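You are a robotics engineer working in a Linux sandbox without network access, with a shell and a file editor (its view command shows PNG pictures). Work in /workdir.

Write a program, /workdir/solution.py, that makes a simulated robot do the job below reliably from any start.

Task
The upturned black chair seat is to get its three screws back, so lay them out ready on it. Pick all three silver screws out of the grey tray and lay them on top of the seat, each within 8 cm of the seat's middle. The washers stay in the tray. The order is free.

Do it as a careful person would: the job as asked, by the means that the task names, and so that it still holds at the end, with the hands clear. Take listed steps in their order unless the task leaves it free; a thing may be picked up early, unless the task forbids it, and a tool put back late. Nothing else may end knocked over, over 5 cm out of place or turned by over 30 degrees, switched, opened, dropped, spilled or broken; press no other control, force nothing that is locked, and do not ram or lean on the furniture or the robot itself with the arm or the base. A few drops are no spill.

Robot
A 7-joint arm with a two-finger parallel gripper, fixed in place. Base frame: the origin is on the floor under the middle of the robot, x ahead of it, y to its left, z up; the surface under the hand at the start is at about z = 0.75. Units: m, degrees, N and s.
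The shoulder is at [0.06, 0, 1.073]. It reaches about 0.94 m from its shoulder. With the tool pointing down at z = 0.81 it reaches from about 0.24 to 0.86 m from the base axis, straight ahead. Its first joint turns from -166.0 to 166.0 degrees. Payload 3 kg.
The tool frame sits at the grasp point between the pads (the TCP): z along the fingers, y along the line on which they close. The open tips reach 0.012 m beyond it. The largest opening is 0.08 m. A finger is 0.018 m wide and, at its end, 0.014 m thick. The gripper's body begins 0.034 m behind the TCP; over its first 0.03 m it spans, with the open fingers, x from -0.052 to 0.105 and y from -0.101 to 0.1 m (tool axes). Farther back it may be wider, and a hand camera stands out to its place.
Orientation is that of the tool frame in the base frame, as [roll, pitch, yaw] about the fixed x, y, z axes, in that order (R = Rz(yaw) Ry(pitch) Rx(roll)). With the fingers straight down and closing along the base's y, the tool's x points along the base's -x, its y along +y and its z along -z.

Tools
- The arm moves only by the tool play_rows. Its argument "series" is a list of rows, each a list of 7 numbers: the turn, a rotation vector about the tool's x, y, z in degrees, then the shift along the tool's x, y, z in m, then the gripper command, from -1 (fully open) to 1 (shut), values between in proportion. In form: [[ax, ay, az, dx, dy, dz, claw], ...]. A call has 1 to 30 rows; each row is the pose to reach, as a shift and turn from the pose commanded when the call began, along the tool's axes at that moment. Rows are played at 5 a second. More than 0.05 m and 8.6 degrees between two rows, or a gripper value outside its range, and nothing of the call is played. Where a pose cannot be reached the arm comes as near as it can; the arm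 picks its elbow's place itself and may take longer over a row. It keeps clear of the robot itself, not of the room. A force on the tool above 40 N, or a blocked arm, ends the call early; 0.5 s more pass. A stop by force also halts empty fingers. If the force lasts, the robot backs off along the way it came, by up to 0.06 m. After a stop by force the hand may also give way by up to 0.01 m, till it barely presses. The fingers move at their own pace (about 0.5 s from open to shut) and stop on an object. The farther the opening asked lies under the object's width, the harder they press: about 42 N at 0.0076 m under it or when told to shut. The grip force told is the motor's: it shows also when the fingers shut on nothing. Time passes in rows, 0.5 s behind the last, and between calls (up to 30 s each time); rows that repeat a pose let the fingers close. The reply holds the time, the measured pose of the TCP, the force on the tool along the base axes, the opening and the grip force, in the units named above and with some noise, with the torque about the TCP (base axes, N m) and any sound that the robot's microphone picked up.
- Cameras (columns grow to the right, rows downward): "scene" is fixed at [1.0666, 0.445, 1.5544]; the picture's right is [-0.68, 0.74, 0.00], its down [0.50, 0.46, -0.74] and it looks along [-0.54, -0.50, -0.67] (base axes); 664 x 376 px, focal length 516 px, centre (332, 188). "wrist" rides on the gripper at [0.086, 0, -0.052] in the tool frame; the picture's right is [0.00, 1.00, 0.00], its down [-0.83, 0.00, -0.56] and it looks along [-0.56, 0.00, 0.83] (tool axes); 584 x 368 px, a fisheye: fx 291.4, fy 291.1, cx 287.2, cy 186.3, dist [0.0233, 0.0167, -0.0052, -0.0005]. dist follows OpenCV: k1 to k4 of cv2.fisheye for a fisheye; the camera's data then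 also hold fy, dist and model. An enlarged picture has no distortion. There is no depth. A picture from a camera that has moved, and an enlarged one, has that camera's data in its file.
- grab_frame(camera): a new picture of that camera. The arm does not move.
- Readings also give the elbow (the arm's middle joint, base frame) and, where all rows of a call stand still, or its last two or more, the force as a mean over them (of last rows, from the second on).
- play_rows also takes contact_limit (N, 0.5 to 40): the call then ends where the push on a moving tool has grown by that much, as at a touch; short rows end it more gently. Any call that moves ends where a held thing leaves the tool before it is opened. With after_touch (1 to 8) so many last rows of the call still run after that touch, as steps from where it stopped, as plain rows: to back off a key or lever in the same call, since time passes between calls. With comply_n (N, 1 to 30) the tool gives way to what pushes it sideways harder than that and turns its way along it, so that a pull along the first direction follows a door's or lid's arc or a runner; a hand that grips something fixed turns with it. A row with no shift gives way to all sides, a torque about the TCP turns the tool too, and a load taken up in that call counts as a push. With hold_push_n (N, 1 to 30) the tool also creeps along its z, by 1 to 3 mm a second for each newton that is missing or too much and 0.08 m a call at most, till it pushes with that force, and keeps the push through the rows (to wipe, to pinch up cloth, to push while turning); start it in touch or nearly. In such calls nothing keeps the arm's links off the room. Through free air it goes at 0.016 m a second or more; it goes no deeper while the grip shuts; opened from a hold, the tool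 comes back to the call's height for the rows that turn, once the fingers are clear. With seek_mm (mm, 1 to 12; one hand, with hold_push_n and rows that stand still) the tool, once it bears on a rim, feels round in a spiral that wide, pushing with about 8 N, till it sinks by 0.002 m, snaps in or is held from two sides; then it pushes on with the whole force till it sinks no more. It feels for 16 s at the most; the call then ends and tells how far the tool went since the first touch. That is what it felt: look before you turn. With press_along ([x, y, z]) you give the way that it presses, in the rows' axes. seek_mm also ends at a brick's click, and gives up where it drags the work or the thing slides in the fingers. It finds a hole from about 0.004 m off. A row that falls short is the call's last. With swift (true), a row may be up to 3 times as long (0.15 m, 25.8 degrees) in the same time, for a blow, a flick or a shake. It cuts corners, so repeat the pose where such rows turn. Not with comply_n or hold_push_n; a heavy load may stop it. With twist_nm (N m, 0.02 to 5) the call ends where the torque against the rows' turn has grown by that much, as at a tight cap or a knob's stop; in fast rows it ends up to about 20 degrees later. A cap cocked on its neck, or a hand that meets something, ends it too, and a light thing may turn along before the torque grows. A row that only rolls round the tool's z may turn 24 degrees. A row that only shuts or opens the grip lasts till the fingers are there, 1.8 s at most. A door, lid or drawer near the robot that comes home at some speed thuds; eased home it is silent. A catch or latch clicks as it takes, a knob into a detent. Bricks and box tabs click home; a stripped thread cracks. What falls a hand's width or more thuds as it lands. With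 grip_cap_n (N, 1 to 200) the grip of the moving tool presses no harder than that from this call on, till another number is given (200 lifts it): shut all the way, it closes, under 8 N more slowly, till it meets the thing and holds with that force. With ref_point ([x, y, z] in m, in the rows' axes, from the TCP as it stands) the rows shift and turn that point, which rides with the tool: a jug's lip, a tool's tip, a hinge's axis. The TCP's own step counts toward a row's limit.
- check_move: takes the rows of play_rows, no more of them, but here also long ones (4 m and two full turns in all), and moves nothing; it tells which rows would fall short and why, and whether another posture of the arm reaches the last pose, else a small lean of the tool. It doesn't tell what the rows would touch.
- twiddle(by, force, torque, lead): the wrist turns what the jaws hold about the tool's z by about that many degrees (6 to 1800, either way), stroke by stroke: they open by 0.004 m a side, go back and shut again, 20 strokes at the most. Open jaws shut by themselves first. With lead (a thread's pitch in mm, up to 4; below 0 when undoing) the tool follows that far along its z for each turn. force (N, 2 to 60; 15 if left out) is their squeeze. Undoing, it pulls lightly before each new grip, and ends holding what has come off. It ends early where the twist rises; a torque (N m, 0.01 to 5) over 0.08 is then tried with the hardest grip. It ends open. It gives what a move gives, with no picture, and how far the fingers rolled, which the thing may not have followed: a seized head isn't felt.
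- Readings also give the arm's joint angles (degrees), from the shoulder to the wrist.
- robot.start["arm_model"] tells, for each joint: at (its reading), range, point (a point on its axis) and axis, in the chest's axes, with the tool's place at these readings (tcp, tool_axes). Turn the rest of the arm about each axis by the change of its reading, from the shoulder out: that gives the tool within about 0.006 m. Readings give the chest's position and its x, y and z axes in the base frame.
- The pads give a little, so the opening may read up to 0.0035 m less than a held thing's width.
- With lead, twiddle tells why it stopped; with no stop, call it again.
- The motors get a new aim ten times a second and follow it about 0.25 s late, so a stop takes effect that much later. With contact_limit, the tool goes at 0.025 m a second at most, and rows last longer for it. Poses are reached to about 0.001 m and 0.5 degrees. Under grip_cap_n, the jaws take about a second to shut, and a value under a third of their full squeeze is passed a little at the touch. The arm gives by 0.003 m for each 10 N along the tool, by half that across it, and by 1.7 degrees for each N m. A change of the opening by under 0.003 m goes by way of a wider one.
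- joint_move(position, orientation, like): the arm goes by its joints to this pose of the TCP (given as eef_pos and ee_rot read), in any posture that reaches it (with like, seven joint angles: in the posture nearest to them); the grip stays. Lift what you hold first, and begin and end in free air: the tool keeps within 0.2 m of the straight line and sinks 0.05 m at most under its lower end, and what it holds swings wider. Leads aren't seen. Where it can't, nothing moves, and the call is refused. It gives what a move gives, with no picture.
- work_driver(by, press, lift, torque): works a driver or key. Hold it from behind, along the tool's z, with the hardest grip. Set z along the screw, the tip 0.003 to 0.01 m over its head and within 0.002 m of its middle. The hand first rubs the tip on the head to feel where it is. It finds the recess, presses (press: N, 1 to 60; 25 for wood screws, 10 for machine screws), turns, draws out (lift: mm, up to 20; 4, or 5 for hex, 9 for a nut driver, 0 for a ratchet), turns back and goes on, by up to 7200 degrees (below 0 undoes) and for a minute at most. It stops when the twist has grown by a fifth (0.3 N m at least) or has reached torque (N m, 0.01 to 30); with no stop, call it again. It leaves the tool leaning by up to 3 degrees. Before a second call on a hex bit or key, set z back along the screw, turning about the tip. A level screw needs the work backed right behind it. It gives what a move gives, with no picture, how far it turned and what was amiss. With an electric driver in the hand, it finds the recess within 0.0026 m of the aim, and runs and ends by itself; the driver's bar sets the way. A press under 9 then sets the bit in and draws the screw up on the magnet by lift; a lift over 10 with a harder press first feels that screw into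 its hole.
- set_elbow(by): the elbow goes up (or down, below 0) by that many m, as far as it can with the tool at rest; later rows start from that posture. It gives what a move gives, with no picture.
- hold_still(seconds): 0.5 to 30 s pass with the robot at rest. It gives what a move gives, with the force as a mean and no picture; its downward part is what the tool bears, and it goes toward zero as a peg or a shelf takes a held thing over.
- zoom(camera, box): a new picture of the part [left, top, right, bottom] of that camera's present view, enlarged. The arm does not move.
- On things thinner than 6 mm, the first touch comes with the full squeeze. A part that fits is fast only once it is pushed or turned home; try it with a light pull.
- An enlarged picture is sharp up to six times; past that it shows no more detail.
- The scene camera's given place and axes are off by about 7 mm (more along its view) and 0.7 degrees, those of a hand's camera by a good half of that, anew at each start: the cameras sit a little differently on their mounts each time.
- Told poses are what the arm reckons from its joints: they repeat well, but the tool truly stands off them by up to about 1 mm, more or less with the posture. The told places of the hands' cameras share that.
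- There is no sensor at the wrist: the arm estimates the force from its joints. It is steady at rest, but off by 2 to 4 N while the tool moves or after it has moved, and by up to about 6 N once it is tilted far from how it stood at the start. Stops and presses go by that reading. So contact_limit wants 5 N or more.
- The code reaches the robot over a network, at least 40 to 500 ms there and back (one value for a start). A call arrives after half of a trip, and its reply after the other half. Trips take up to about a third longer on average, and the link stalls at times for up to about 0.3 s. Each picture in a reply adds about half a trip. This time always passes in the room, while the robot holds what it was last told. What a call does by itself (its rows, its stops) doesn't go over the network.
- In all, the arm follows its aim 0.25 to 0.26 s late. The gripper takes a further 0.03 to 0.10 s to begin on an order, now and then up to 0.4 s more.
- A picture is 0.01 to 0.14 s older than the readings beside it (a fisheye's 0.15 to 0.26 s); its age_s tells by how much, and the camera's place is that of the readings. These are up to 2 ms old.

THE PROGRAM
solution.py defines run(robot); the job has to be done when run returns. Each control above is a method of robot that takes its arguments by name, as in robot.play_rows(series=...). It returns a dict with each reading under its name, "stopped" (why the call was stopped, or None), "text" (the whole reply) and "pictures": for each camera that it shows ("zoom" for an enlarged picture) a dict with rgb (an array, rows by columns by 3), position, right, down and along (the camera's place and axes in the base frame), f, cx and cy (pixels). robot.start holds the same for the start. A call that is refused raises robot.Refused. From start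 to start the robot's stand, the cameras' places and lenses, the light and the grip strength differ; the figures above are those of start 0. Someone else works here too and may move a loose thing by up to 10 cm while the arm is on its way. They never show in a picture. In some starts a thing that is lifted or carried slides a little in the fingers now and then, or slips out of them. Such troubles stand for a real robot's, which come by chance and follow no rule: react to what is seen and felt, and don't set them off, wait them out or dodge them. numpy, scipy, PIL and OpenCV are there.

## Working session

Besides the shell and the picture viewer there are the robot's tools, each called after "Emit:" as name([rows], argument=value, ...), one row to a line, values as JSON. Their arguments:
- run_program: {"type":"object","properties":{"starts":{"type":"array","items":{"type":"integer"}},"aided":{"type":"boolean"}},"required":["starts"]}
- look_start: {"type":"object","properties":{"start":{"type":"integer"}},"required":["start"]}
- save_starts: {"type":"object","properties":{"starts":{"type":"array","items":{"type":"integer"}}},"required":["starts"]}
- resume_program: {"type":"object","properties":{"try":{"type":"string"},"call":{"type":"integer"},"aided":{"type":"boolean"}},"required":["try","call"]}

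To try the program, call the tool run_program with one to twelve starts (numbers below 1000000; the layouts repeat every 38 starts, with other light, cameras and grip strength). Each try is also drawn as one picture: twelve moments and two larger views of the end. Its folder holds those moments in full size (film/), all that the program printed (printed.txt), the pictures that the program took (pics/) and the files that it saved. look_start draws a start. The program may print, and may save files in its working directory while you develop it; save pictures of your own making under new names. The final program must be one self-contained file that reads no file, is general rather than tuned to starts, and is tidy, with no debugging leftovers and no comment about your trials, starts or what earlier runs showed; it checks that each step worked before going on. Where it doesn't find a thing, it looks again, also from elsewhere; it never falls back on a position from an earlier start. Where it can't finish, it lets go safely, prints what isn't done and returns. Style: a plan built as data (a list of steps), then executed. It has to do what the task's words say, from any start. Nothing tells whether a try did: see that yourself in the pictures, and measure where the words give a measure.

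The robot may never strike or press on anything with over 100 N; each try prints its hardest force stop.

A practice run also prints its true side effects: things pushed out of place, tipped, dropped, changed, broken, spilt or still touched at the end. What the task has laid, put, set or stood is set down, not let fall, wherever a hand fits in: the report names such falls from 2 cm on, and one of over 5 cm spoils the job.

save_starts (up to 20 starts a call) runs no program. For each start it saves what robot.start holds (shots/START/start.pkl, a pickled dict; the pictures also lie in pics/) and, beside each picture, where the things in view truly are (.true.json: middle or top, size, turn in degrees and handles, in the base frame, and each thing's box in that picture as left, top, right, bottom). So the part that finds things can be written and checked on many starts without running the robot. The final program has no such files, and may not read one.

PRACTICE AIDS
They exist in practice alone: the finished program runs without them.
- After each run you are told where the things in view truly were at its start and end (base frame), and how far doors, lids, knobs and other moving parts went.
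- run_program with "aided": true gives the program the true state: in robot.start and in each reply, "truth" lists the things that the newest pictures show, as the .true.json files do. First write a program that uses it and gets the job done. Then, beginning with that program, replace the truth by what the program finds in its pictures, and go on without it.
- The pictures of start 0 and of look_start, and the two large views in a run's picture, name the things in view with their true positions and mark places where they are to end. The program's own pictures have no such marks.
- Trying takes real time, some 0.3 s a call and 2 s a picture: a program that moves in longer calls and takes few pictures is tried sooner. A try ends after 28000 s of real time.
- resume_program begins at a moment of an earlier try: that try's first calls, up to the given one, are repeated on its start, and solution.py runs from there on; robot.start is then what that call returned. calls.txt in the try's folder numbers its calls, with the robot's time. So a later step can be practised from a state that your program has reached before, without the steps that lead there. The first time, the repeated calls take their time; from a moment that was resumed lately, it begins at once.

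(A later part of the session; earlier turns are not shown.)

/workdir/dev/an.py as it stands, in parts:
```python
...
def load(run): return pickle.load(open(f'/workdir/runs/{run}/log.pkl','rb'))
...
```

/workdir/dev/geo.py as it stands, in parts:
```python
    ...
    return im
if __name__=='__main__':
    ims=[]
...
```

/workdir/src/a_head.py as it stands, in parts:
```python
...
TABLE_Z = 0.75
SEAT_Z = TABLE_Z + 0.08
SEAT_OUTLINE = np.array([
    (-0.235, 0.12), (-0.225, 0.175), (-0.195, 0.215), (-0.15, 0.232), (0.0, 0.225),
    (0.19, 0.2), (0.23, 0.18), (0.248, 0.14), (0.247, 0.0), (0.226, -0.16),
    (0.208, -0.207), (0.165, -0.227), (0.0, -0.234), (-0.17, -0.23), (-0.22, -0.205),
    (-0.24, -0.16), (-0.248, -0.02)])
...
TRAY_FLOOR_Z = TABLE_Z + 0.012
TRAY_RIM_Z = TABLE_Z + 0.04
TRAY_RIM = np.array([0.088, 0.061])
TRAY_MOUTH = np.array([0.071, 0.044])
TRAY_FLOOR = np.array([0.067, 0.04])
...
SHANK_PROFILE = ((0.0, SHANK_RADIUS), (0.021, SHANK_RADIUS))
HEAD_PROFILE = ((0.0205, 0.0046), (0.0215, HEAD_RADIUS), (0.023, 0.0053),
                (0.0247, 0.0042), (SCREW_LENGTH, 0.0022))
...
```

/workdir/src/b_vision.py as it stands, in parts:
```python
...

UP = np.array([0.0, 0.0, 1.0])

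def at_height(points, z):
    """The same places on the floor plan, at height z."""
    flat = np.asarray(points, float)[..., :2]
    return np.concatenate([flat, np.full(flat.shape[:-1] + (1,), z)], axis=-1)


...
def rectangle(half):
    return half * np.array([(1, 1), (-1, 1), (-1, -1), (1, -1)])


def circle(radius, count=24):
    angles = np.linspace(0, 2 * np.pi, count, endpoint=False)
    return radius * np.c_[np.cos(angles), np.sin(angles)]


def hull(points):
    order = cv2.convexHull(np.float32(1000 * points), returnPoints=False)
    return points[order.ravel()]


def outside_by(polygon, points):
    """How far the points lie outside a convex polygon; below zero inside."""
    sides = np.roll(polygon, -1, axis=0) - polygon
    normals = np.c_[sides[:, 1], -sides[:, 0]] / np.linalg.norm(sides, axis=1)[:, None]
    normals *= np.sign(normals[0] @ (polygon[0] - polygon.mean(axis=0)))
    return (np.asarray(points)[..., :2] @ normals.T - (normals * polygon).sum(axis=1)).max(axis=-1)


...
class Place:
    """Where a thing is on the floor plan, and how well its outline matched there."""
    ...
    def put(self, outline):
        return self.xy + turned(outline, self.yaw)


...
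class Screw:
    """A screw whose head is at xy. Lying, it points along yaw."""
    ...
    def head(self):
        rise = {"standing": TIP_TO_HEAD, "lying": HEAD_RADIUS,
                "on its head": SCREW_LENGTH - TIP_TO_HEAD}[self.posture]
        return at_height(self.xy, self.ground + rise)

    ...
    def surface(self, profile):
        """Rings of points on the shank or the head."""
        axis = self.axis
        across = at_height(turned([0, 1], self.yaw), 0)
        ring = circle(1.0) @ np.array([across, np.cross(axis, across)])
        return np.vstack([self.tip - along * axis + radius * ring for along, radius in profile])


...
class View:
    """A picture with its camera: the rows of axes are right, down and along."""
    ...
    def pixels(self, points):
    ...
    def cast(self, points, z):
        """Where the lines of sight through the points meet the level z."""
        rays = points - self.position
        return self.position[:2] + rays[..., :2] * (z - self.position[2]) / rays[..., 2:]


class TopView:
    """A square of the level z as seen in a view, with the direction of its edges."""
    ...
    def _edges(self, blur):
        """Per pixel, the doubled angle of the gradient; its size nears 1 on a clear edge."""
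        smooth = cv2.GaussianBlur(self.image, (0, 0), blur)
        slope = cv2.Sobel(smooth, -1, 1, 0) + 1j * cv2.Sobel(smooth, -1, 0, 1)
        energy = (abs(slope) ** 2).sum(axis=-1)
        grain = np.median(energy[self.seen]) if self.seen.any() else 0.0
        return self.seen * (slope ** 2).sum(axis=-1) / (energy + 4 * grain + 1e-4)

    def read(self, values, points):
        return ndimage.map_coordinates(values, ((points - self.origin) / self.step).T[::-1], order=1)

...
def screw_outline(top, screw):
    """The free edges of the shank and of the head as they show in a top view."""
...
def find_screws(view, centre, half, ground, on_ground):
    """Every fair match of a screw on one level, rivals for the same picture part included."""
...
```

Emit:
run_program(starts=[41,42,43,44,45,46,47,48], aided=true)

```text
start 41: the program ran to its end; ended at 58 s after 41 calls; force stops 0; side effects: screw was dropped, not set down; screw was dropped, not set down; screw was let fall 4 cm into its place; screw was let fall 11 cm into its place; screw was let fall 10 cm into its place; picture: runs/008_start41/film.png
truly, at the start (base frame, m): screw middle [0.475, 0.305, 0.775], turned -90.0 degrees; chair seat centre top [0.843, -0.033, 0.83], turned -90.0 degrees; screw middle [0.495, 0.305, 0.775], turned -90.0 degrees; screw middle [0.515, 0.295, 0.775], turned -90.0 degrees; washer middle [0.458, 0.296, 0.763], turned -30.0 degrees; screw tray middle [0.5, 0.3, 0.77], turned -90.0 degrees; washer middle [0.526, 0.303, 0.763], turned -70.0 degrees; washer middle [0.543, 0.289, 0.763], turned -50.0 degrees
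truly, at the end (base frame, m): screw middle [0.657, 0.102, 0.834], turned -100.0 degrees; chair seat centre top [0.843, -0.033, 0.83], turned -90.0 degrees; screw middle [0.507, 0.158, 0.754], turned -38.0 degrees; screw middle [0.503, 0.281, 0.766], turned 20.0 degrees; washer middle [0.526, 0.303, 0.763], turned -70.0 degrees; washer middle [0.543, 0.289, 0.763], turned -50.0 degrees; screw tray middle [0.5, 0.3, 0.77], turned -90.0 degrees; washer middle [0.458, 0.296, 0.763], turned -30.0 degrees; cross-head screwdriver middle [0.666, 0.35, 0.764], turned -95.0 degrees; washer middle [0.817, 0.266, 0.751], turned -90.0 degrees
[ 0.157 -0.198  0.004] 83
[ 0.007 -0.142 -0.076] 83
[ 0.003 -0.019 -0.064] 83

start 42: the program ran to its end; ended at 69 s after 41 calls; force stops 0; side effects: screw was dropped, not set down; screw was dropped, not set down; screw was let fall 10 cm into its place; screw was let fall 4 cm into its place; screw was let fall 8 cm into its place; picture: runs/008_start42/film.png
truly, at the start (base frame, m): screw middle [0.425, 0.255, 0.775], turned -90.0 degrees; chair seat centre top [0.793, -0.083, 0.83], turned -90.0 degrees; screw middle [0.445, 0.255, 0.775], turned -90.0 degrees; screw middle [0.465, 0.245, 0.775], turned -90.0 degrees; washer middle [0.408, 0.246, 0.763], turned -30.0 degrees; screw tray middle [0.45, 0.25, 0.77], turned -90.0 degrees; washer middle [0.493, 0.239, 0.763], turned -50.0 degrees; washer middle [0.476, 0.253, 0.763], turned -70.0 degrees
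truly, at the end (base frame, m): chair seat centre top [0.793, -0.083, 0.83], turned -90.0 degrees; screw middle [0.661, 0.089, 0.834], turned -51.0 degrees; screw middle [0.45, 0.213, 0.766], turned -83.0 degrees; screw tray middle [0.45, 0.25, 0.77], turned -90.0 degrees; washer middle [0.476, 0.253, 0.763], turned -70.0 degrees; washer middle [0.493, 0.239, 0.763], turned -50.0 degrees; washer middle [0.408, 0.246, 0.763], turned -30.0 degrees; cross-head screwdriver middle [0.616, 0.3, 0.764], turned -95.0 degrees; washer middle [0.767, 0.217, 0.751], turned -90.0 degrees
[ 0.177  0.05  -0.068] 132
[ 0.211 -0.161  0.004] 83
[ 0.    -0.037 -0.064] 83

start 43: the program ran to its end; ended at 65 s after 41 calls; force stops 0; side effects: screw was dropped, not set down; screw was dropped, not set down; screw was let fall 4 cm into its place; screw was let fall 11 cm into its place; screw was let fall 10 cm into its place; picture: runs/008_start43/film.png
truly, at the start (base frame, m): screw middle [0.425, 0.305, 0.775], turned -90.0 degrees; chair seat centre top [0.793, -0.033, 0.83], turned -90.0 degrees; screw middle [0.445, 0.305, 0.775], turned -90.0 degrees; screw middle [0.465, 0.295, 0.775], turned -90.0 degrees; chair seat middle [0.778, -0.018, 0.79], turned -90.0 degrees; flat screwdriver middle [0.768, -0.292, 0.764], turned 6.0 degrees
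truly, at the end (base frame, m): screw middle [0.607, 0.119, 0.834], turned -1.0 degrees; chair seat centre top [0.793, -0.033, 0.83], turned -90.0 degrees; screw middle [0.473, 0.273, 0.766], turned -148.0 degrees; screw middle [0.428, 0.28, 0.766], turned -55.0 degrees; screw tray middle [0.45, 0.3, 0.77], turned -90.0 degrees; washer middle [0.408, 0.296, 0.763], turned -30.0 degrees; washer middle [0.476, 0.303, 0.763], turned -70.0 degrees; washer middle [0.493, 0.289, 0.763], turned -50.0 degrees; cross-head screwdriver middle [0.616, 0.35, 0.764], turned -95.0 degrees; washer middle [0.767, 0.267, 0.751], turned -90.0 degrees
[ 0.157 -0.181  0.004] 83
[ 0.023 -0.027 -0.064] 83
[-0.022 -0.02  -0.064] 83

start 44: the program ran to its end; ended at 61 s after 41 calls; force stops 0; side effects: screw was dropped, not set down; screw was dropped, not set down; screw was let fall 4 cm into its place; screw was let fall 11 cm into its place; screw was let fall 9 cm into its place; picture: runs/008_start44/film.png
truly, at the start (base frame, m): screw middle [0.475, 0.355, 0.775], turned -90.0 degrees; chair seat centre top [0.843, 0.017, 0.83], turned -90.0 degrees; screw middle [0.495, 0.355, 0.775], turned -90.0 degrees; screw middle [0.515, 0.345, 0.775], turned -90.0 degrees
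truly, at the end (base frame, m): screw middle [0.644, 0.154, 0.843], turned -9.0 degrees; chair seat centre top [0.843, 0.017, 0.83], turned -90.0 degrees; screw middle [0.625, 0.432, 0.754], turned 114.0 degrees; screw middle [0.483, 0.319, 0.766], turned -129.0 degrees; washer middle [0.458, 0.346, 0.763], turned -30.0 degrees; screw tray middle [0.5, 0.35, 0.77], turned -90.0 degrees; washer middle [0.528, 0.354, 0.763], turned -70.0 degrees; washer middle [0.543, 0.339, 0.763], turned -50.0 degrees; cross-head screwdriver middle [0.666, 0.4, 0.764], turned -95.0 degrees; washer middle [0.817, 0.316, 0.751], turned -90.0 degrees
[ 0.144 -0.196  0.013] 0
[ 0.125  0.082 -0.076] 83
[-0.016 -0.031 -0.063] 84

start 45: the program ran to its end; ended at 63 s after 41 calls; force stops 0; side effects: screw was dropped, not set down; screw was dropped, not set down; screw was let fall 3 cm into its place; screw was let fall 12 cm into its place; screw was let fall 9 cm into its place; picture: runs/008_start45/film.png
truly, at the start (base frame, m): screw middle [0.475, 0.305, 0.775], turned -90.0 degrees; chair seat centre top [0.843, -0.033, 0.83], turned -90.0 degrees; screw middle [0.495, 0.305, 0.775], turned -90.0 degrees; screw middle [0.515, 0.295, 0.775], turned -90.0 degrees; washer middle [0.458, 0.296, 0.763], turned -30.0 degrees; screw tray middle [0.5, 0.3, 0.77], turned -90.0 degrees; washer middle [0.526, 0.303, 0.763], turned -70.0 degrees; washer middle [0.543, 0.289, 0.763], turned -50.0 degrees; cross-head screwdriver middle [0.666, 0.35, 0.764], turned -95.0 degrees
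truly, at the end (base frame, m): screw middle [0.681, 0.091, 0.834], turned 29.0 degrees; chair seat centre top [0.843, -0.033, 0.83], turned -90.0 degrees; screw middle [0.646, 0.334, 0.757], turned -48.0 degrees; screw middle [0.553, 0.277, 0.767], turned -128.0 degrees; washer middle [0.543, 0.289, 0.763], turned -50.0 degrees; washer middle [0.526, 0.303, 0.763], turned -70.0 degrees; screw tray middle [0.5, 0.3, 0.77], turned -90.0 degrees; cross-head screwdriver middle [0.666, 0.35, 0.764], turned -95.0 degrees; washer middle [0.458, 0.296, 0.763], turned -30.0 degrees; washer middle [0.817, 0.267, 0.751], turned -90.0 degrees; chair seat middle [0.828, -0.018, 0.79], turned -90.0 degrees
[ 0.181 -0.209  0.004] 83
[ 0.146  0.034 -0.073] 68
[ 0.053 -0.023 -0.063] 86

start 46: the program ran to its end; ended at 70 s after 45 calls; force stops 0; side effects: screw was dropped, not set down; screw was dropped, not set down; screw was let fall 2 cm into its place; screw was let fall 12 cm into its place; screw was let fall 10 cm into its place; picture: runs/008_start46/film.png
truly, at the start (base frame, m): screw middle [0.425, 0.255, 0.775], turned -90.0 degrees; chair seat centre top [0.793, -0.083, 0.83], turned -90.0 degrees; screw middle [0.445, 0.255, 0.775], turned -90.0 degrees; screw middle [0.465, 0.245, 0.775], turned -90.0 degrees; washer middle [0.408, 0.246, 0.763], turned -30.0 degrees; screw tray middle [0.45, 0.25, 0.77], turned -90.0 degrees; washer middle [0.476, 0.253, 0.763], turned -70.0 degrees; washer middle [0.493, 0.239, 0.763], turned -50.0 degrees; cross-head screwdriver middle [0.616, 0.3, 0.764], turned -95.0 degrees
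truly, at the end (base frame, m): screw middle [0.661, 0.083, 0.843], turned -21.0 degrees; chair seat centre top [0.793, -0.083, 0.83], turned -90.0 degrees; screw middle [0.562, 0.339, 0.754], turned -37.0 degrees; screw middle [0.428, 0.286, 0.766], turned 85.0 degrees; screw tray middle [0.45, 0.25, 0.77], turned -90.0 degrees; washer middle [0.476, 0.253, 0.763], turned -70.0 degrees; washer middle [0.493, 0.239, 0.763], turned -50.0 degrees; washer middle [0.408, 0.246, 0.763], turned -30.0 degrees; cross-head screwdriver middle [0.616, 0.3, 0.764], turned -94.0 degrees; washer middle [0.767, 0.217, 0.751], turned -90.0 degrees
[ 0.211 -0.167  0.013] 0
[ 0.112  0.089 -0.076] 83
[-0.031  0.012 -0.064] 83
[-0.022  0.036 -0.064] 83

start 47: the program ran to its end; ended at 58 s after 41 calls; force stops 0; side effects: screw was dropped, not set down; screw was dropped, not set down; screw was dropped, not set down; screw was let fall 11 cm into its place; screw was let fall 10 cm into its place; screw was let fall 11 cm into its place; picture: runs/008_start47/film.png
truly, at the start (base frame, m): screw middle [0.425, 0.305, 0.775], turned -90.0 degrees; chair seat centre top [0.793, -0.033, 0.83], turned -90.0 degrees; screw middle [0.445, 0.305, 0.775], turned -90.0 degrees; screw middle [0.465, 0.295, 0.775], turned -90.0 degrees; washer middle [0.493, 0.289, 0.763], turned -50.0 degrees; screw tray middle [0.45, 0.3, 0.77], turned -90.0 degrees; washer middle [0.408, 0.296, 0.763], turned -30.0 degrees; washer middle [0.476, 0.303, 0.763], turned -70.0 degrees; chair seat middle [0.778, -0.018, 0.79], turned -90.0 degrees
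truly, at the end (base frame, m): screw middle [0.582, 0.344, 0.758], turned 58.0 degrees; chair seat centre top [0.793, -0.033, 0.83], turned -90.0 degrees; screw middle [0.403, 0.299, 0.767], turned -101.0 degrees; screw middle [0.393, 0.317, 0.766], turned 107.0 degrees; screw tray middle [0.45, 0.3, 0.77], turned -90.0 degrees; washer middle [0.411, 0.295, 0.763], turned -33.0 degrees; washer middle [0.476, 0.303, 0.763], turned -70.0 degrees; washer middle [0.493, 0.289, 0.763], turned -50.0 degrees; cross-head screwdriver middle [0.617, 0.35, 0.764], turned -94.0 degrees; washer middle [0.767, 0.267, 0.751], turned -90.0 degrees
[ 0.132  0.044 -0.072] 107
[-0.047 -0.001 -0.063] 81
[-0.057  0.017 -0.064] 83

start 48: the program ran to its end; ended at 77 s after 41 calls; force stops 0; side effects: screw was dropped, not set down; screw was dropped, not set down; screw was let fall 4 cm into its place; screw was let fall 11 cm into its place; screw was let fall 10 cm into its place; picture: runs/008_start48/film.png
truly, at the start (base frame, m): screw middle [0.475, 0.355, 0.775], turned -90.0 degrees; chair seat centre top [0.843, 0.017, 0.83], turned -90.0 degrees; screw middle [0.495, 0.355, 0.775], turned -90.0 degrees; screw middle [0.515, 0.345, 0.775], turned -90.0 degrees; washer middle [0.458, 0.346, 0.763], turned -30.0 degrees; screw tray middle [0.5, 0.35, 0.77], turned -90.0 degrees; washer middle [0.526, 0.353, 0.763], turned -70.0 degrees
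truly, at the end (base frame, m): screw middle [0.656, 0.142, 0.834], turned -50.0 degrees; chair seat centre top [0.843, 0.017, 0.83], turned -90.0 degrees; screw middle [0.65, 0.401, 0.754], turned 155.0 degrees; screw middle [0.456, 0.33, 0.766], turned 42.0 degrees; screw tray middle [0.5, 0.35, 0.77], turned -90.0 degrees; washer middle [0.526, 0.353, 0.763], turned -70.0 degrees; washer middle [0.543, 0.339, 0.763], turned -50.0 degrees; washer middle [0.458, 0.346, 0.763], turned -30.0 degrees; cross-head screwdriver middle [0.666, 0.4, 0.764], turned -94.0 degrees; washer middle [0.817, 0.316, 0.751], turned -90.0 degrees
[ 0.156 -0.208  0.004] 83
[ 0.15   0.051 -0.076] 83
[-0.044 -0.02  -0.064] 83
```

```bash
cd /workdir; python3 - <<'E'
s=open('src/b_vision.py').read()
s=s.replace("""        return self.seen * (slope ** 2).sum(axis=-1) / (energy + 4 * grain + 1e-4)
""","""        rival = cv2.dilate(energy, cv2.getStructuringElement(cv2.MORPH_ELLIPSE, (RV, RV)))
        return self.seen * (slope ** 2).sum(axis=-1) / (energy + RW * rival + 4 * grain + 1e-4)
""")
s=s.replace("UP = np.array","RV=7;RW=0.1\nUP = np.array")
s+='''

def levels(view, tray, seat):
    """Each level that a screw can rest on, with a test of where the view shows it."""
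    def off(polygon, z, points, ground):
        return outside_by(polygon, view.cast(at_height(points, ground + 0.005), max(z, ground + 0.005)))

    cushion, rim, floor, mouth = seat.put(hull(SEAT_OUTLINE)), *(
        tray.put(rectangle(half)) for half in (TRAY_RIM, TRAY_FLOOR, TRAY_MOUTH))
    return [
        (SEAT_Z, lambda points: outside_by(cushion, points) < 0),
        (TRAY_FLOOR_Z, lambda points: outside_by(floor, points) < 0),
        (TRAY_RIM_Z - 0.002, lambda points: (outside_by(rim, points) < 0) & (outside_by(mouth, points) > 0)),
        (TABLE_Z, lambda points: (off(cushion, SEAT_Z, points, TABLE_Z) > 0) & (outside_by(cushion, points) > -0.01)
         & (off(rim, TRAY_RIM_Z, points, TABLE_Z) > 0) & (outside_by(rim, points) > -0.005))]
'''
open('src/b_vision.py','w').write(s)
E
cat src/a_head.py src/b_vision.py > dev/vis.py; cd dev; cat > ds.py <<'E'
import pickle,glob,time,sys
import vis
from vis import *
def dataset(pat='../runs/008_*'):
    for run in sorted(glob.glob(pat)):
        D=pickle.load(open(run+'/data.pkl','rb'))
        k=[d[0] for d in D].index('survey')
        allT=[t for d in D[k:] for t in d[3] if t['name']=='screw']
        for i,(tag,v,p,T,seat,tray) in enumerate(D):
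            T=[t for t in T if t['name']=='screw'] if i<k else allT
            u={}
            for t in T: u[tuple(np.round(np.array(t['centre'])/0.003))]=t
            yield run[-2:],i,tag,View(**v),p,list(u.values()),Place(seat[:2]),Place(tray[:2])
def feats(view,q):
    top=TopView(view,q.xy,q.head[2],0.04,0.0005)
    parts=[hull(view.cast(q.surface(p),top.z)) for p in (SHANK_PROFILE,HEAD_PROFILE)]
    d=[outside_by(h,top.grid) for h in parts]; D=np.minimum(*d)
    ring=top.image[(D>0.001)&(D<0.006)]; g=top.image.mean(2)
    bg=np.median(ring.mean(1))
    head=g[d[1]<-0.0007]; ins=top.image[D<-0.0007]; sh=g[(d[0]<-0.0007)&(d[1]>0)]
    hr=np.median(head)/bg; sr=np.median(sh)/bg if len(sh)>10 else hr
    m=ins.mean(0)
    return hr,sr,np.ptp(np.percentile(head,[4,96]))/head.mean(),(m[0]-m[1])/m.mean(),(m[1]-m[2])/m.mean(),bg
if __name__=='__main__':
    vis.RV=int(sys.argv[1]); vis.RW=float(sys.argv[2])
    R=[]
    for run,i,tag,v,p,T,seat,tray in dataset():
        if tag!='look': continue
        f=[]
        for z,m in levels(v,tray,seat):
            if m(p+np.stack(np.meshgrid(*[np.linspace(-0.08,0.08,17)]*2),-1)).any(): f+=find_screws(v,p,0.09,z,m)
        hit={}
        for q in sorted(f,key=lambda q:-q.score):
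            e=[np.linalg.norm(q.middle-t['centre']) for t in T]; j=int(np.argmin(e))
            ok=e[j]<0.005 and (q.posture=='lying')==(45<T[j]['tilt']<135) and j not in hit and (q.posture!='on its head')
            if ok: hit[j]=1
            if ok or q.score>0.3: R.append((run,i,ok,q.posture,q.ground,q.score,e[j],q.middle-T[j]['centre'],feats(v,q),dict(vars(q))))
        for j,t in enumerate(T):
            if j not in hit and abs(np.array(t['centre'][:2])-p).max()<0.06: print('miss',run,i,t['centre'],t['tilt'])
    pickle.dump(R,open(f'R_{sys.argv[1]}_{sys.argv[2]}.pkl','wb'))
    tp=np.array([r[5] for r in R if r[2]]); fp=np.array([r[5] for r in R if not r[2] and r[6]>0.015])
    print(sys.argv[1:],len(tp),'true',np.sort(tp)[:14].round(2),np.median(tp).round(2),'false',np.sort(fp)[::-1][[0,1,2,5,10,20,40,80]].round(2))
E
(python3 ds.py 7 0.0 & python3 ds.py 7 0.1; wait;  python3 ds.py 9 0.05 & python3 ds.py 7 0.3; wait) 2>&1
```

```text
miss 42 5 [0.627, 0.3, 0.762] 132
miss 42 6 [0.627, 0.3, 0.762] 132
miss 44 9 [0.483, 0.319, 0.766] 83
miss 44 10 [0.484, 0.319, 0.767] 84
miss 46 9 [0.419, 0.262, 0.766] 83
miss 46 10 [0.419, 0.262, 0.766] 83
miss 46 12 [0.419, 0.262, 0.766] 83
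['7', '0.1'] 81 true [0.31 0.33 0.33 0.33 0.35 0.35 0.35 0.36 0.36 0.37 0.38 0.39 0.39 0.39] 0.48 false [0.57 0.56 0.56 0.55 0.54 0.5  0.47 0.44]
miss 42 5 [0.627, 0.3, 0.762] 132
miss 42 6 [0.627, 0.3, 0.762] 132
miss 44 9 [0.484, 0.319, 0.767] 84
miss 44 10 [0.484, 0.319, 0.767] 84
miss 46 9 [0.419, 0.262, 0.766] 83
miss 46 10 [0.419, 0.262, 0.766] 83
miss 46 12 [0.419, 0.262, 0.766] 83
['7', '0.0'] 82 true [0.39 0.42 0.43 0.45 0.46 0.46 0.46 0.47 0.48 0.48 0.5  0.52 0.52 0.52] 0.67 false [0.72 0.7  0.69 0.67 0.66 0.63 0.61 0.55]
miss 41 5 [0.657, 0.102, 0.834] 83
miss 41 6 [0.657, 0.102, 0.834] 83
miss 42 5 [0.627, 0.3, 0.762] 132
miss 42 6 [0.627, 0.3, 0.762] 132
miss 42 8 [0.661, 0.089, 0.834] 83
miss 42 10 [0.45, 0.213, 0.766] 83
miss 43 7 [0.473, 0.273, 0.766] 83
miss 43 8 [0.473, 0.273, 0.766] 83
miss 43 8 [0.428, 0.28, 0.766] 83
miss 43 10 [0.473, 0.273, 0.766] 83
miss 44 8 [0.625, 0.432, 0.754] 83
miss 44 9 [0.484, 0.319, 0.767] 84
miss 44 9 [0.483, 0.319, 0.766] 83
miss 44 10 [0.484, 0.319, 0.767] 84
miss 44 10 [0.483, 0.319, 0.766] 83
miss 45 7 [0.646, 0.334, 0.757] 68
miss 46 7 [0.562, 0.339, 0.754] 83
miss 46 8 [0.562, 0.339, 0.754] 83
miss 46 9 [0.419, 0.262, 0.766] 83
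miss 46 10 [0.419, 0.262, 0.766] 83
miss 46 10 [0.428, 0.286, 0.766] 83
miss 46 11 [0.428, 0.286, 0.766] 83
miss 46 12 [0.419, 0.262, 0.766] 83
miss 46 12 [0.428, 0.286, 0.766] 83
miss 47 5 [0.582, 0.344, 0.758] 107
miss 47 6 [0.582, 0.344, 0.758] 107
miss 47 7 [0.393, 0.317, 0.766] 83
miss 47 8 [0.403, 0.299, 0.767] 81
miss 47 9 [0.393, 0.317, 0.766] 83
miss 47 10 [0.393, 0.317, 0.766] 83
miss 48 6 [0.656, 0.142, 0.834] 83
miss 48 7 [0.65, 0.401, 0.754] 83
miss 48 9 [0.456, 0.33, 0.766] 83
['7', '0.3'] 54 true [0.29 0.29 0.29 0.3  0.31 0.31 0.31 0.32 0.32 0.34 0.34 0.35 0.35 0.35] 0.42 false [0.44 0.44 0.44 0.43 0.42 0.39 0.36 0.33]
miss 42 5 [0.627, 0.3, 0.762] 132
miss 42 6 [0.627, 0.3, 0.762] 132
miss 44 9 [0.483, 0.319, 0.766] 83
miss 44 10 [0.484, 0.319, 0.767] 84
miss 46 9 [0.419, 0.262, 0.766] 83
miss 46 10 [0.419, 0.262, 0.766] 83
miss 46 12 [0.419, 0.262, 0.766] 83
['9', '0.05'] 81 true [0.35 0.35 0.37 0.37 0.37 0.38 0.39 0.39 0.4  0.41 0.41 0.41 0.42 0.42] 0.52 false [0.61 0.6  0.6  0.6  0.58 0.54 0.51 0.47]
```

```bash
cd /workdir/dev; cat > show.py <<'E'
from ds import *
def crop(v,q,txt,half=0.028):
    big=TopView(v,q.middle,q.head[2],half,0.0003)
    im=(big.image**1.4*255).astype(np.uint8).copy()
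    for pts,n in screw_outline(big,q):
        for p in pts[::2]: cv2.circle(im,tuple(np.rint((p-big.origin)/big.step).astype(int).tolist()),0,(255,0,255),-1)
    cv2.putText(im,txt,(2,12),0,0.4,(255,255,0)); return im
def sheet(ims,n=8):
    while len(ims)%n: ims.append(ims[0]*0)
    cv2.imwrite('../v/m.png',np.vstack([np.hstack(ims[i:i+n]) for i in range(0,len(ims),n)])[...,::-1])
if __name__=='__main__':
    R=pickle.load(open(sys.argv[1],'rb'))
    V={(d[0],d[1]):d[3] for d in dataset()}
    tp=sorted([r for r in R if r[2]],key=lambda r:r[5])[:13]; fp=sorted([r for r in R if not r[2] and r[6]>0.015],key=lambda r:-r[5])[:48:3]
    ims=[crop(V[r[:2]],Screw(**r[9]),f'{r[0]}/{r[1]} {r[3][:2]} {r[5]:.2f}') for r in tp]
    for k,c in ((('42',5),(0.627,0.3)),(('44',9),(0.483,0.319)),(('46',9),(0.419,0.262))): ims.append(crop(V[k],Screw(np.array(c),0,'on its head',0.762),'miss'))
    ims+=[crop(V[r[:2]],Screw(**r[9]),f'F {r[0]}/{r[1]} {r[3][:2]} {r[5]:.2f}') for r in fp]
    sheet(ims)
E
python3 show.py R_7_0.0.pkl
```

```text
(no output)
```

View /workdir/v/m.png

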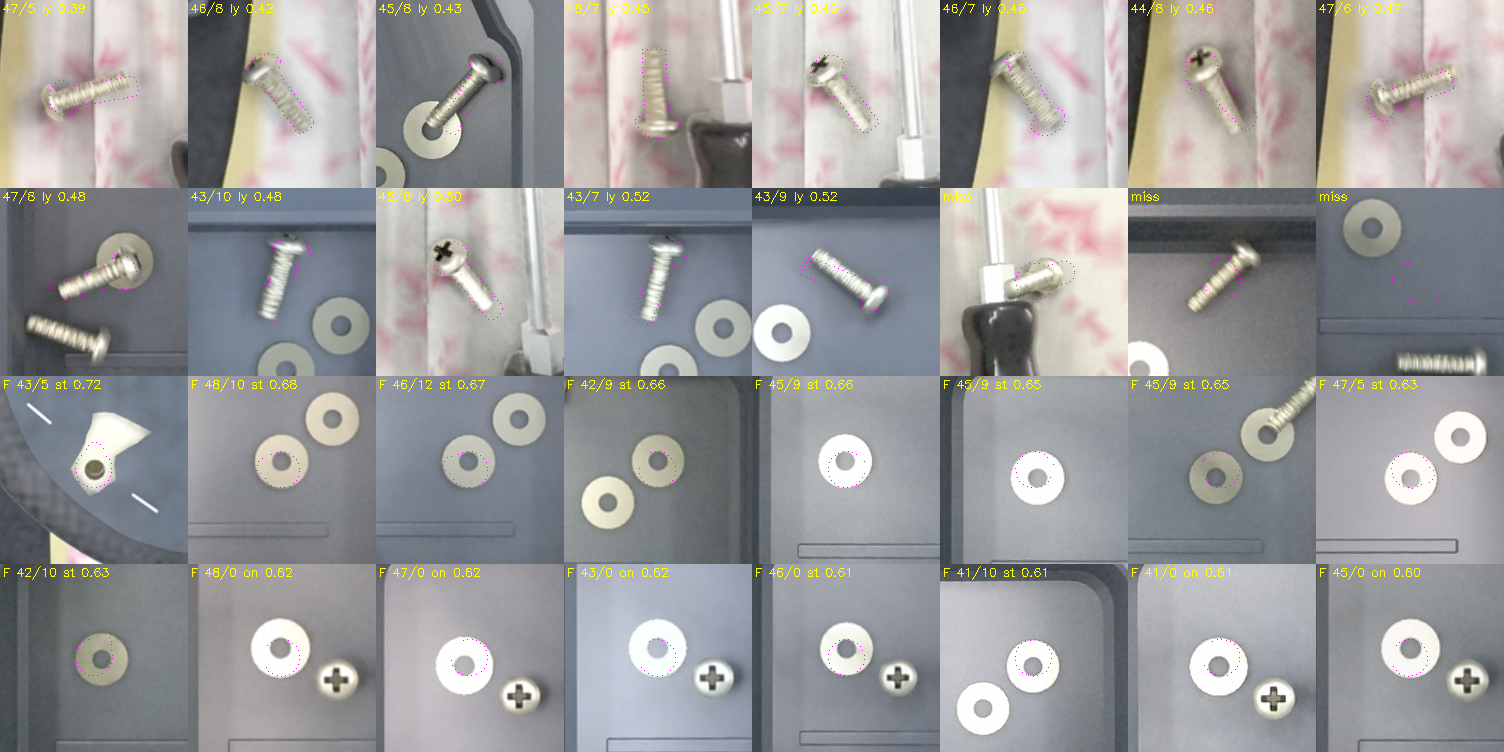

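```bash
cd /workdir/dev; cat > prof.py <<'E'
from ds import *
R=pickle.load(open('R_7_0.0.pkl','rb'))
V={(d[0],d[1]):d[3] for d in dataset()}
tp=[r for r in R if r[2]]
# average of rectified lying screws, seen nearly from above, in the screw's own frame
acc=[]
for r in tp:
    q=Screw(**r[9]); v=V[r[:2]]
    ray=q.middle-v.position; ray/=np.linalg.norm(ray)
    if q.posture!='lying' or abs(ray@q.axis)>0.12 or r[4]==0.75: continue
    side=np.cross(ray,q.axis); side/=np.linalg.norm(side)
    S,T=np.meshgrid(np.arange(-0.004,0.030,0.0001),np.arange(-0.008,0.008,0.0001))
    P=q.tip-S[...,None]*q.axis+T[...,None]*side
    im=cv2.remap(v.rgb,np.float32(v.pixels(P)-0.5),None,cv2.INTER_CUBIC); im=(255*(im/255)**0.6).astype(np.uint8)
    for s in (0,0.02,0.026): im[::4,int((s+0.004)/0.0001)]=(255,0,0)
    for t in (-0.0055,-0.003,0.003,0.0055): im[int((t+0.008)/0.0001),::4]=(255,0,0)
    acc.append(im)
print(len(acc))
acc=acc[:8]
while len(acc)%4: acc.append(acc[0]*0)
cv2.imwrite('../v/m.png',np.vstack([np.hstack(acc[i:i+4]) for i in range(0,len(acc),4)])[...,::-1])
for post in ('standing','lying'):
    E=np.array([r[7] for r in tp if r[3]==post]); print(post,len(E),(E.mean(0)*1000).round(2),(E.std(0)*1000).round(2))
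E
python3 prof.py
```

```text
19
standing 28 [ 0.34 -0.05  0.  ] [0.38 0.38 0.  ]
lying 54 [0.77 0.35 0.04] [1.11 0.99 0.95]
```

View /workdir/v/m.png

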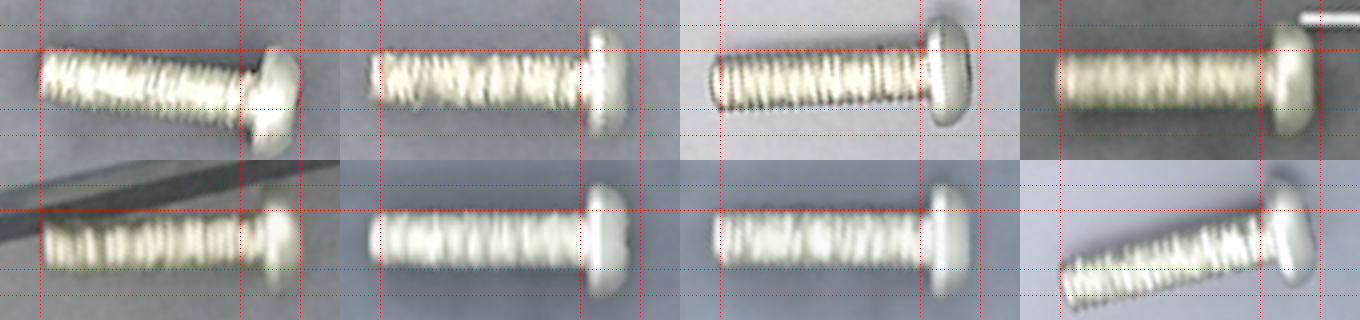

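```bash
cd /workdir && ls -la . src dev runs && cat src/a_head.py
```

```text
.:
total 80
drwxr-xr-x  9 agent agent  4096 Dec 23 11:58 .
drwxr-xr-x 22 root  root   4096 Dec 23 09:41 ..
drwxr-xr-x  2 agent agent  4096 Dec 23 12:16 dev
drwxr-xr-x  2 agent agent  4096 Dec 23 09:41 pics
drwxr-xr-x 22 agent agent  4096 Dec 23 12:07 runs
drwxr-xr-x 40 agent agent  4096 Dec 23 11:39 shots
-rw-r--r--  1 agent agent 29489 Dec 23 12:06 solution.py
drwxr-xr-x  2 agent agent  4096 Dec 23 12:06 src
drwxr-xr-x  3 agent agent  4096 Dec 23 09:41 start0
-rw-r--r--  1 agent agent   728 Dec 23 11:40 tab.py
-rw-r--r--  1 agent agent  7110 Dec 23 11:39 tab.txt
drwxr-xr-x  2 agent agent  4096 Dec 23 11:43 v

dev:
total 852
drwxr-xr-x 2 agent agent   4096 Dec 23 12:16 .
drwxr-xr-x 9 agent agent   4096 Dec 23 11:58 ..
-rw-r--r-- 1 agent agent 308515 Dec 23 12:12 R_7_0.0.pkl
-rw-r--r-- 1 agent agent 168930 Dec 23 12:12 R_7_0.1.pkl
-rw-r--r-- 1 agent agent  70469 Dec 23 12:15 R_7_0.3.pkl
-rw-r--r-- 1 agent agent 209547 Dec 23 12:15 R_9_0.05.pkl
-rw-r--r-- 1 agent agent    654 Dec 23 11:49 an.py
-rw-r--r-- 1 agent agent   2396 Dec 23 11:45 base.py
-rw-r--r-- 1 agent agent   3158 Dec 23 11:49 cal.py
-rw-r--r-- 1 agent agent   2426 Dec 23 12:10 ds.py
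-rw-r--r-- 1 agent agent   1869 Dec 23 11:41 e1.py
-rw-r--r-- 1 agent agent   2544 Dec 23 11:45 e2.py
-rw-r--r-- 1 agent agent   2421 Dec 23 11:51 e3.py
-rw-r--r-- 1 agent agent   1081 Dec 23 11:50 fing.py
-rw-r--r-- 1 agent agent   1516 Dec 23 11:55 geo.py
-rw-r--r-- 1 agent agent    693 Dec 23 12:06 harness.py
-rw-r--r-- 1 agent agent    578 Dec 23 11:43 mont.py
-rw-r--r-- 1 agent agent    762 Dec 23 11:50 ms.pkl
-rw-r--r-- 1 agent agent   1185 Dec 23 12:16 prof.py
-rw-r--r-- 1 agent agent   2315 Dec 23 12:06 scatter.py
-rw-r--r-- 1 agent agent   1147 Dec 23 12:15 show.py
-rw-r--r-- 1 agent agent    400 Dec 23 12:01 t1.py
-rw-r--r-- 1 agent agent    950 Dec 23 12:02 t2.py
-rw-r--r-- 1 agent agent   1289 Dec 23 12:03 t3.py
-rw-r--r-- 1 agent agent    247 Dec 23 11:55 truthtab.py
-rw-r--r-- 1 agent agent  15568 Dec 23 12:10 vis.py

runs:
total 88
drwxr-xr-x 22 agent agent 4096 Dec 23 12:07 .
drwxr-xr-x  9 agent agent 4096 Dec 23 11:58 ..
drwxr-xr-x  3 agent agent 4096 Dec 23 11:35 002_start1
drwxr-xr-x  4 agent agent 4096 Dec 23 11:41 004_start0
drwxr-xr-x  4 agent agent 4096 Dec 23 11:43 005_start0
drwxr-xr-x  4 agent agent 4096 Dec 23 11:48 006_start1
drwxr-xr-x  4 agent agent 4096 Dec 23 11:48 006_start2
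drwxr-xr-x  4 agent agent 4096 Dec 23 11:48 006_start3
drwxr-xr-x  4 agent agent 4096 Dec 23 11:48 006_start4
drwxr-xr-x  4 agent agent 4096 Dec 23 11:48 006_start5
drwxr-xr-x  4 agent agent 4096 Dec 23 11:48 006_start6
drwxr-xr-x  4 agent agent 4096 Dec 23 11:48 006_start7
drwxr-xr-x  4 agent agent 4096 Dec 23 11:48 006_start8
drwxr-xr-x  4 agent agent 4096 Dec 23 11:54 007_start10
drwxr-xr-x  4 agent agent 4096 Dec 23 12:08 008_start41
drwxr-xr-x  4 agent agent 4096 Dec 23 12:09 008_start42
drwxr-xr-x  4 agent agent 4096 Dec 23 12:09 008_start43
drwxr-xr-x  4 agent agent 4096 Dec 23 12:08 008_start44
drwxr-xr-x  4 agent agent 4096 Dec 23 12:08 008_start45
drwxr-xr-x  4 agent agent 4096 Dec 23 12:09 008_start46
drwxr-xr-x  4 agent agent 4096 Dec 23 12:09 008_start47
drwxr-xr-x  4 agent agent 4096 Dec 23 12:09 008_start48

src:
total 40
drwxr-xr-x 2 agent agent  4096 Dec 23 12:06 .
drwxr-xr-x 9 agent agent  4096 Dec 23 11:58 ..
-rw-r--r-- 1 agent agent  2351 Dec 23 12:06 a_head.py
-rw-r--r-- 1 agent agent 13217 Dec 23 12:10 b_vision.py
-rw-r--r-- 1 agent agent 11892 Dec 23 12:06 c_arm.py
"""Take the three screws out of the tray and lay them on the middle of the chair seat.

Things are found by matching their outlines to the edges in top-down views made
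from the camera pictures. The job is a list of steps; each step checks its own
result, and after a setback the list is built anew from what is still to do.
"""
from collections import deque, namedtuple
from dataclasses import dataclass, replace
from itertools import combinations, product

import cv2
import numpy as np
from scipy import ndimage, optimize
from scipy.spatial.transform import Rotation

# The things (m). Outlines are given about each thing's own middle.
TABLE_Z = 0.75
SEAT_Z = TABLE_Z + 0.08
SEAT_OUTLINE = np.array([
    (-0.235, 0.12), (-0.225, 0.175), (-0.195, 0.215), (-0.15, 0.232), (0.0, 0.225),
    (0.19, 0.2), (0.23, 0.18), (0.248, 0.14), (0.247, 0.0), (0.226, -0.16),
    (0.208, -0.207), (0.165, -0.227), (0.0, -0.234), (-0.17, -0.23), (-0.22, -0.205),
    (-0.24, -0.16), (-0.248, -0.02)])
SEAT_TAPES = np.array([(-0.187, 0.182), (-0.064, 0.181), (0.061, 0.174),
                       (-0.205, -0.194), (-0.077, -0.199), (0.045, -0.199)])
TAPE_RADIUS = 0.012
TRAY_FLOOR_Z = TABLE_Z + 0.012
TRAY_RIM_Z = TABLE_Z + 0.04
TRAY_RIM = np.array([0.088, 0.061])
TRAY_MOUTH = np.array([0.071, 0.044])
TRAY_FLOOR = np.array([0.067, 0.04])
SCREW_COUNT = 3
SCREW_LENGTH = 0.026
HEAD_RADIUS = 0.0055
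SHANK_RADIUS = 0.003
TIP_TO_HEAD = 0.0225
SHANK_PROFILE = ((0.0, SHANK_RADIUS), (0.021, SHANK_RADIUS))
HEAD_PROFILE = ((0.0205, 0.0046), (0.0215, HEAD_RADIUS), (0.023, 0.0053),
                (0.0247, 0.0042), (SCREW_LENGTH, 0.0022))
WASHER_RADII = (0.009, 0.0032)
WASHER_HEIGHT = 0.0016

# The hand (m), in the tool frame.
FULL_OPENING = 0.08
TIP_REACH = 0.012
FINGER_HALF_WIDTH = 0.009
FINGER_THICKNESS = 0.014
BODY_X, BODY_Y, BODY_Z = (-0.052, 0.105), (-0.101, 0.101), (-0.034, -0.064)

# How the job is done.
GRIP_FORCE = 20.0
TOUCH_FORCE = 6.0
TRAVEL_Z = SEAT_Z + 0.06
LAY_LEAN = 20.0
SLOTS = ((-0.004, -0.038), (-0.004, -0.002), (-0.004, 0.034))
GOAL_RADIUS = 0.058
MOST_SETBACKS = 14

# The least outline fits that count as a find.
SEAT_FIT = 0.3
TRAY_FIT = 0.5
SCREW_FIT = 0.55
SCREW_FIT_AGAIN = 0.42
WASHER_FIT = 0.5


class Setback(Exception):
    """A step did not have its result."""


class Slipped(Setback):
    """The screw has left the fingers."""
```

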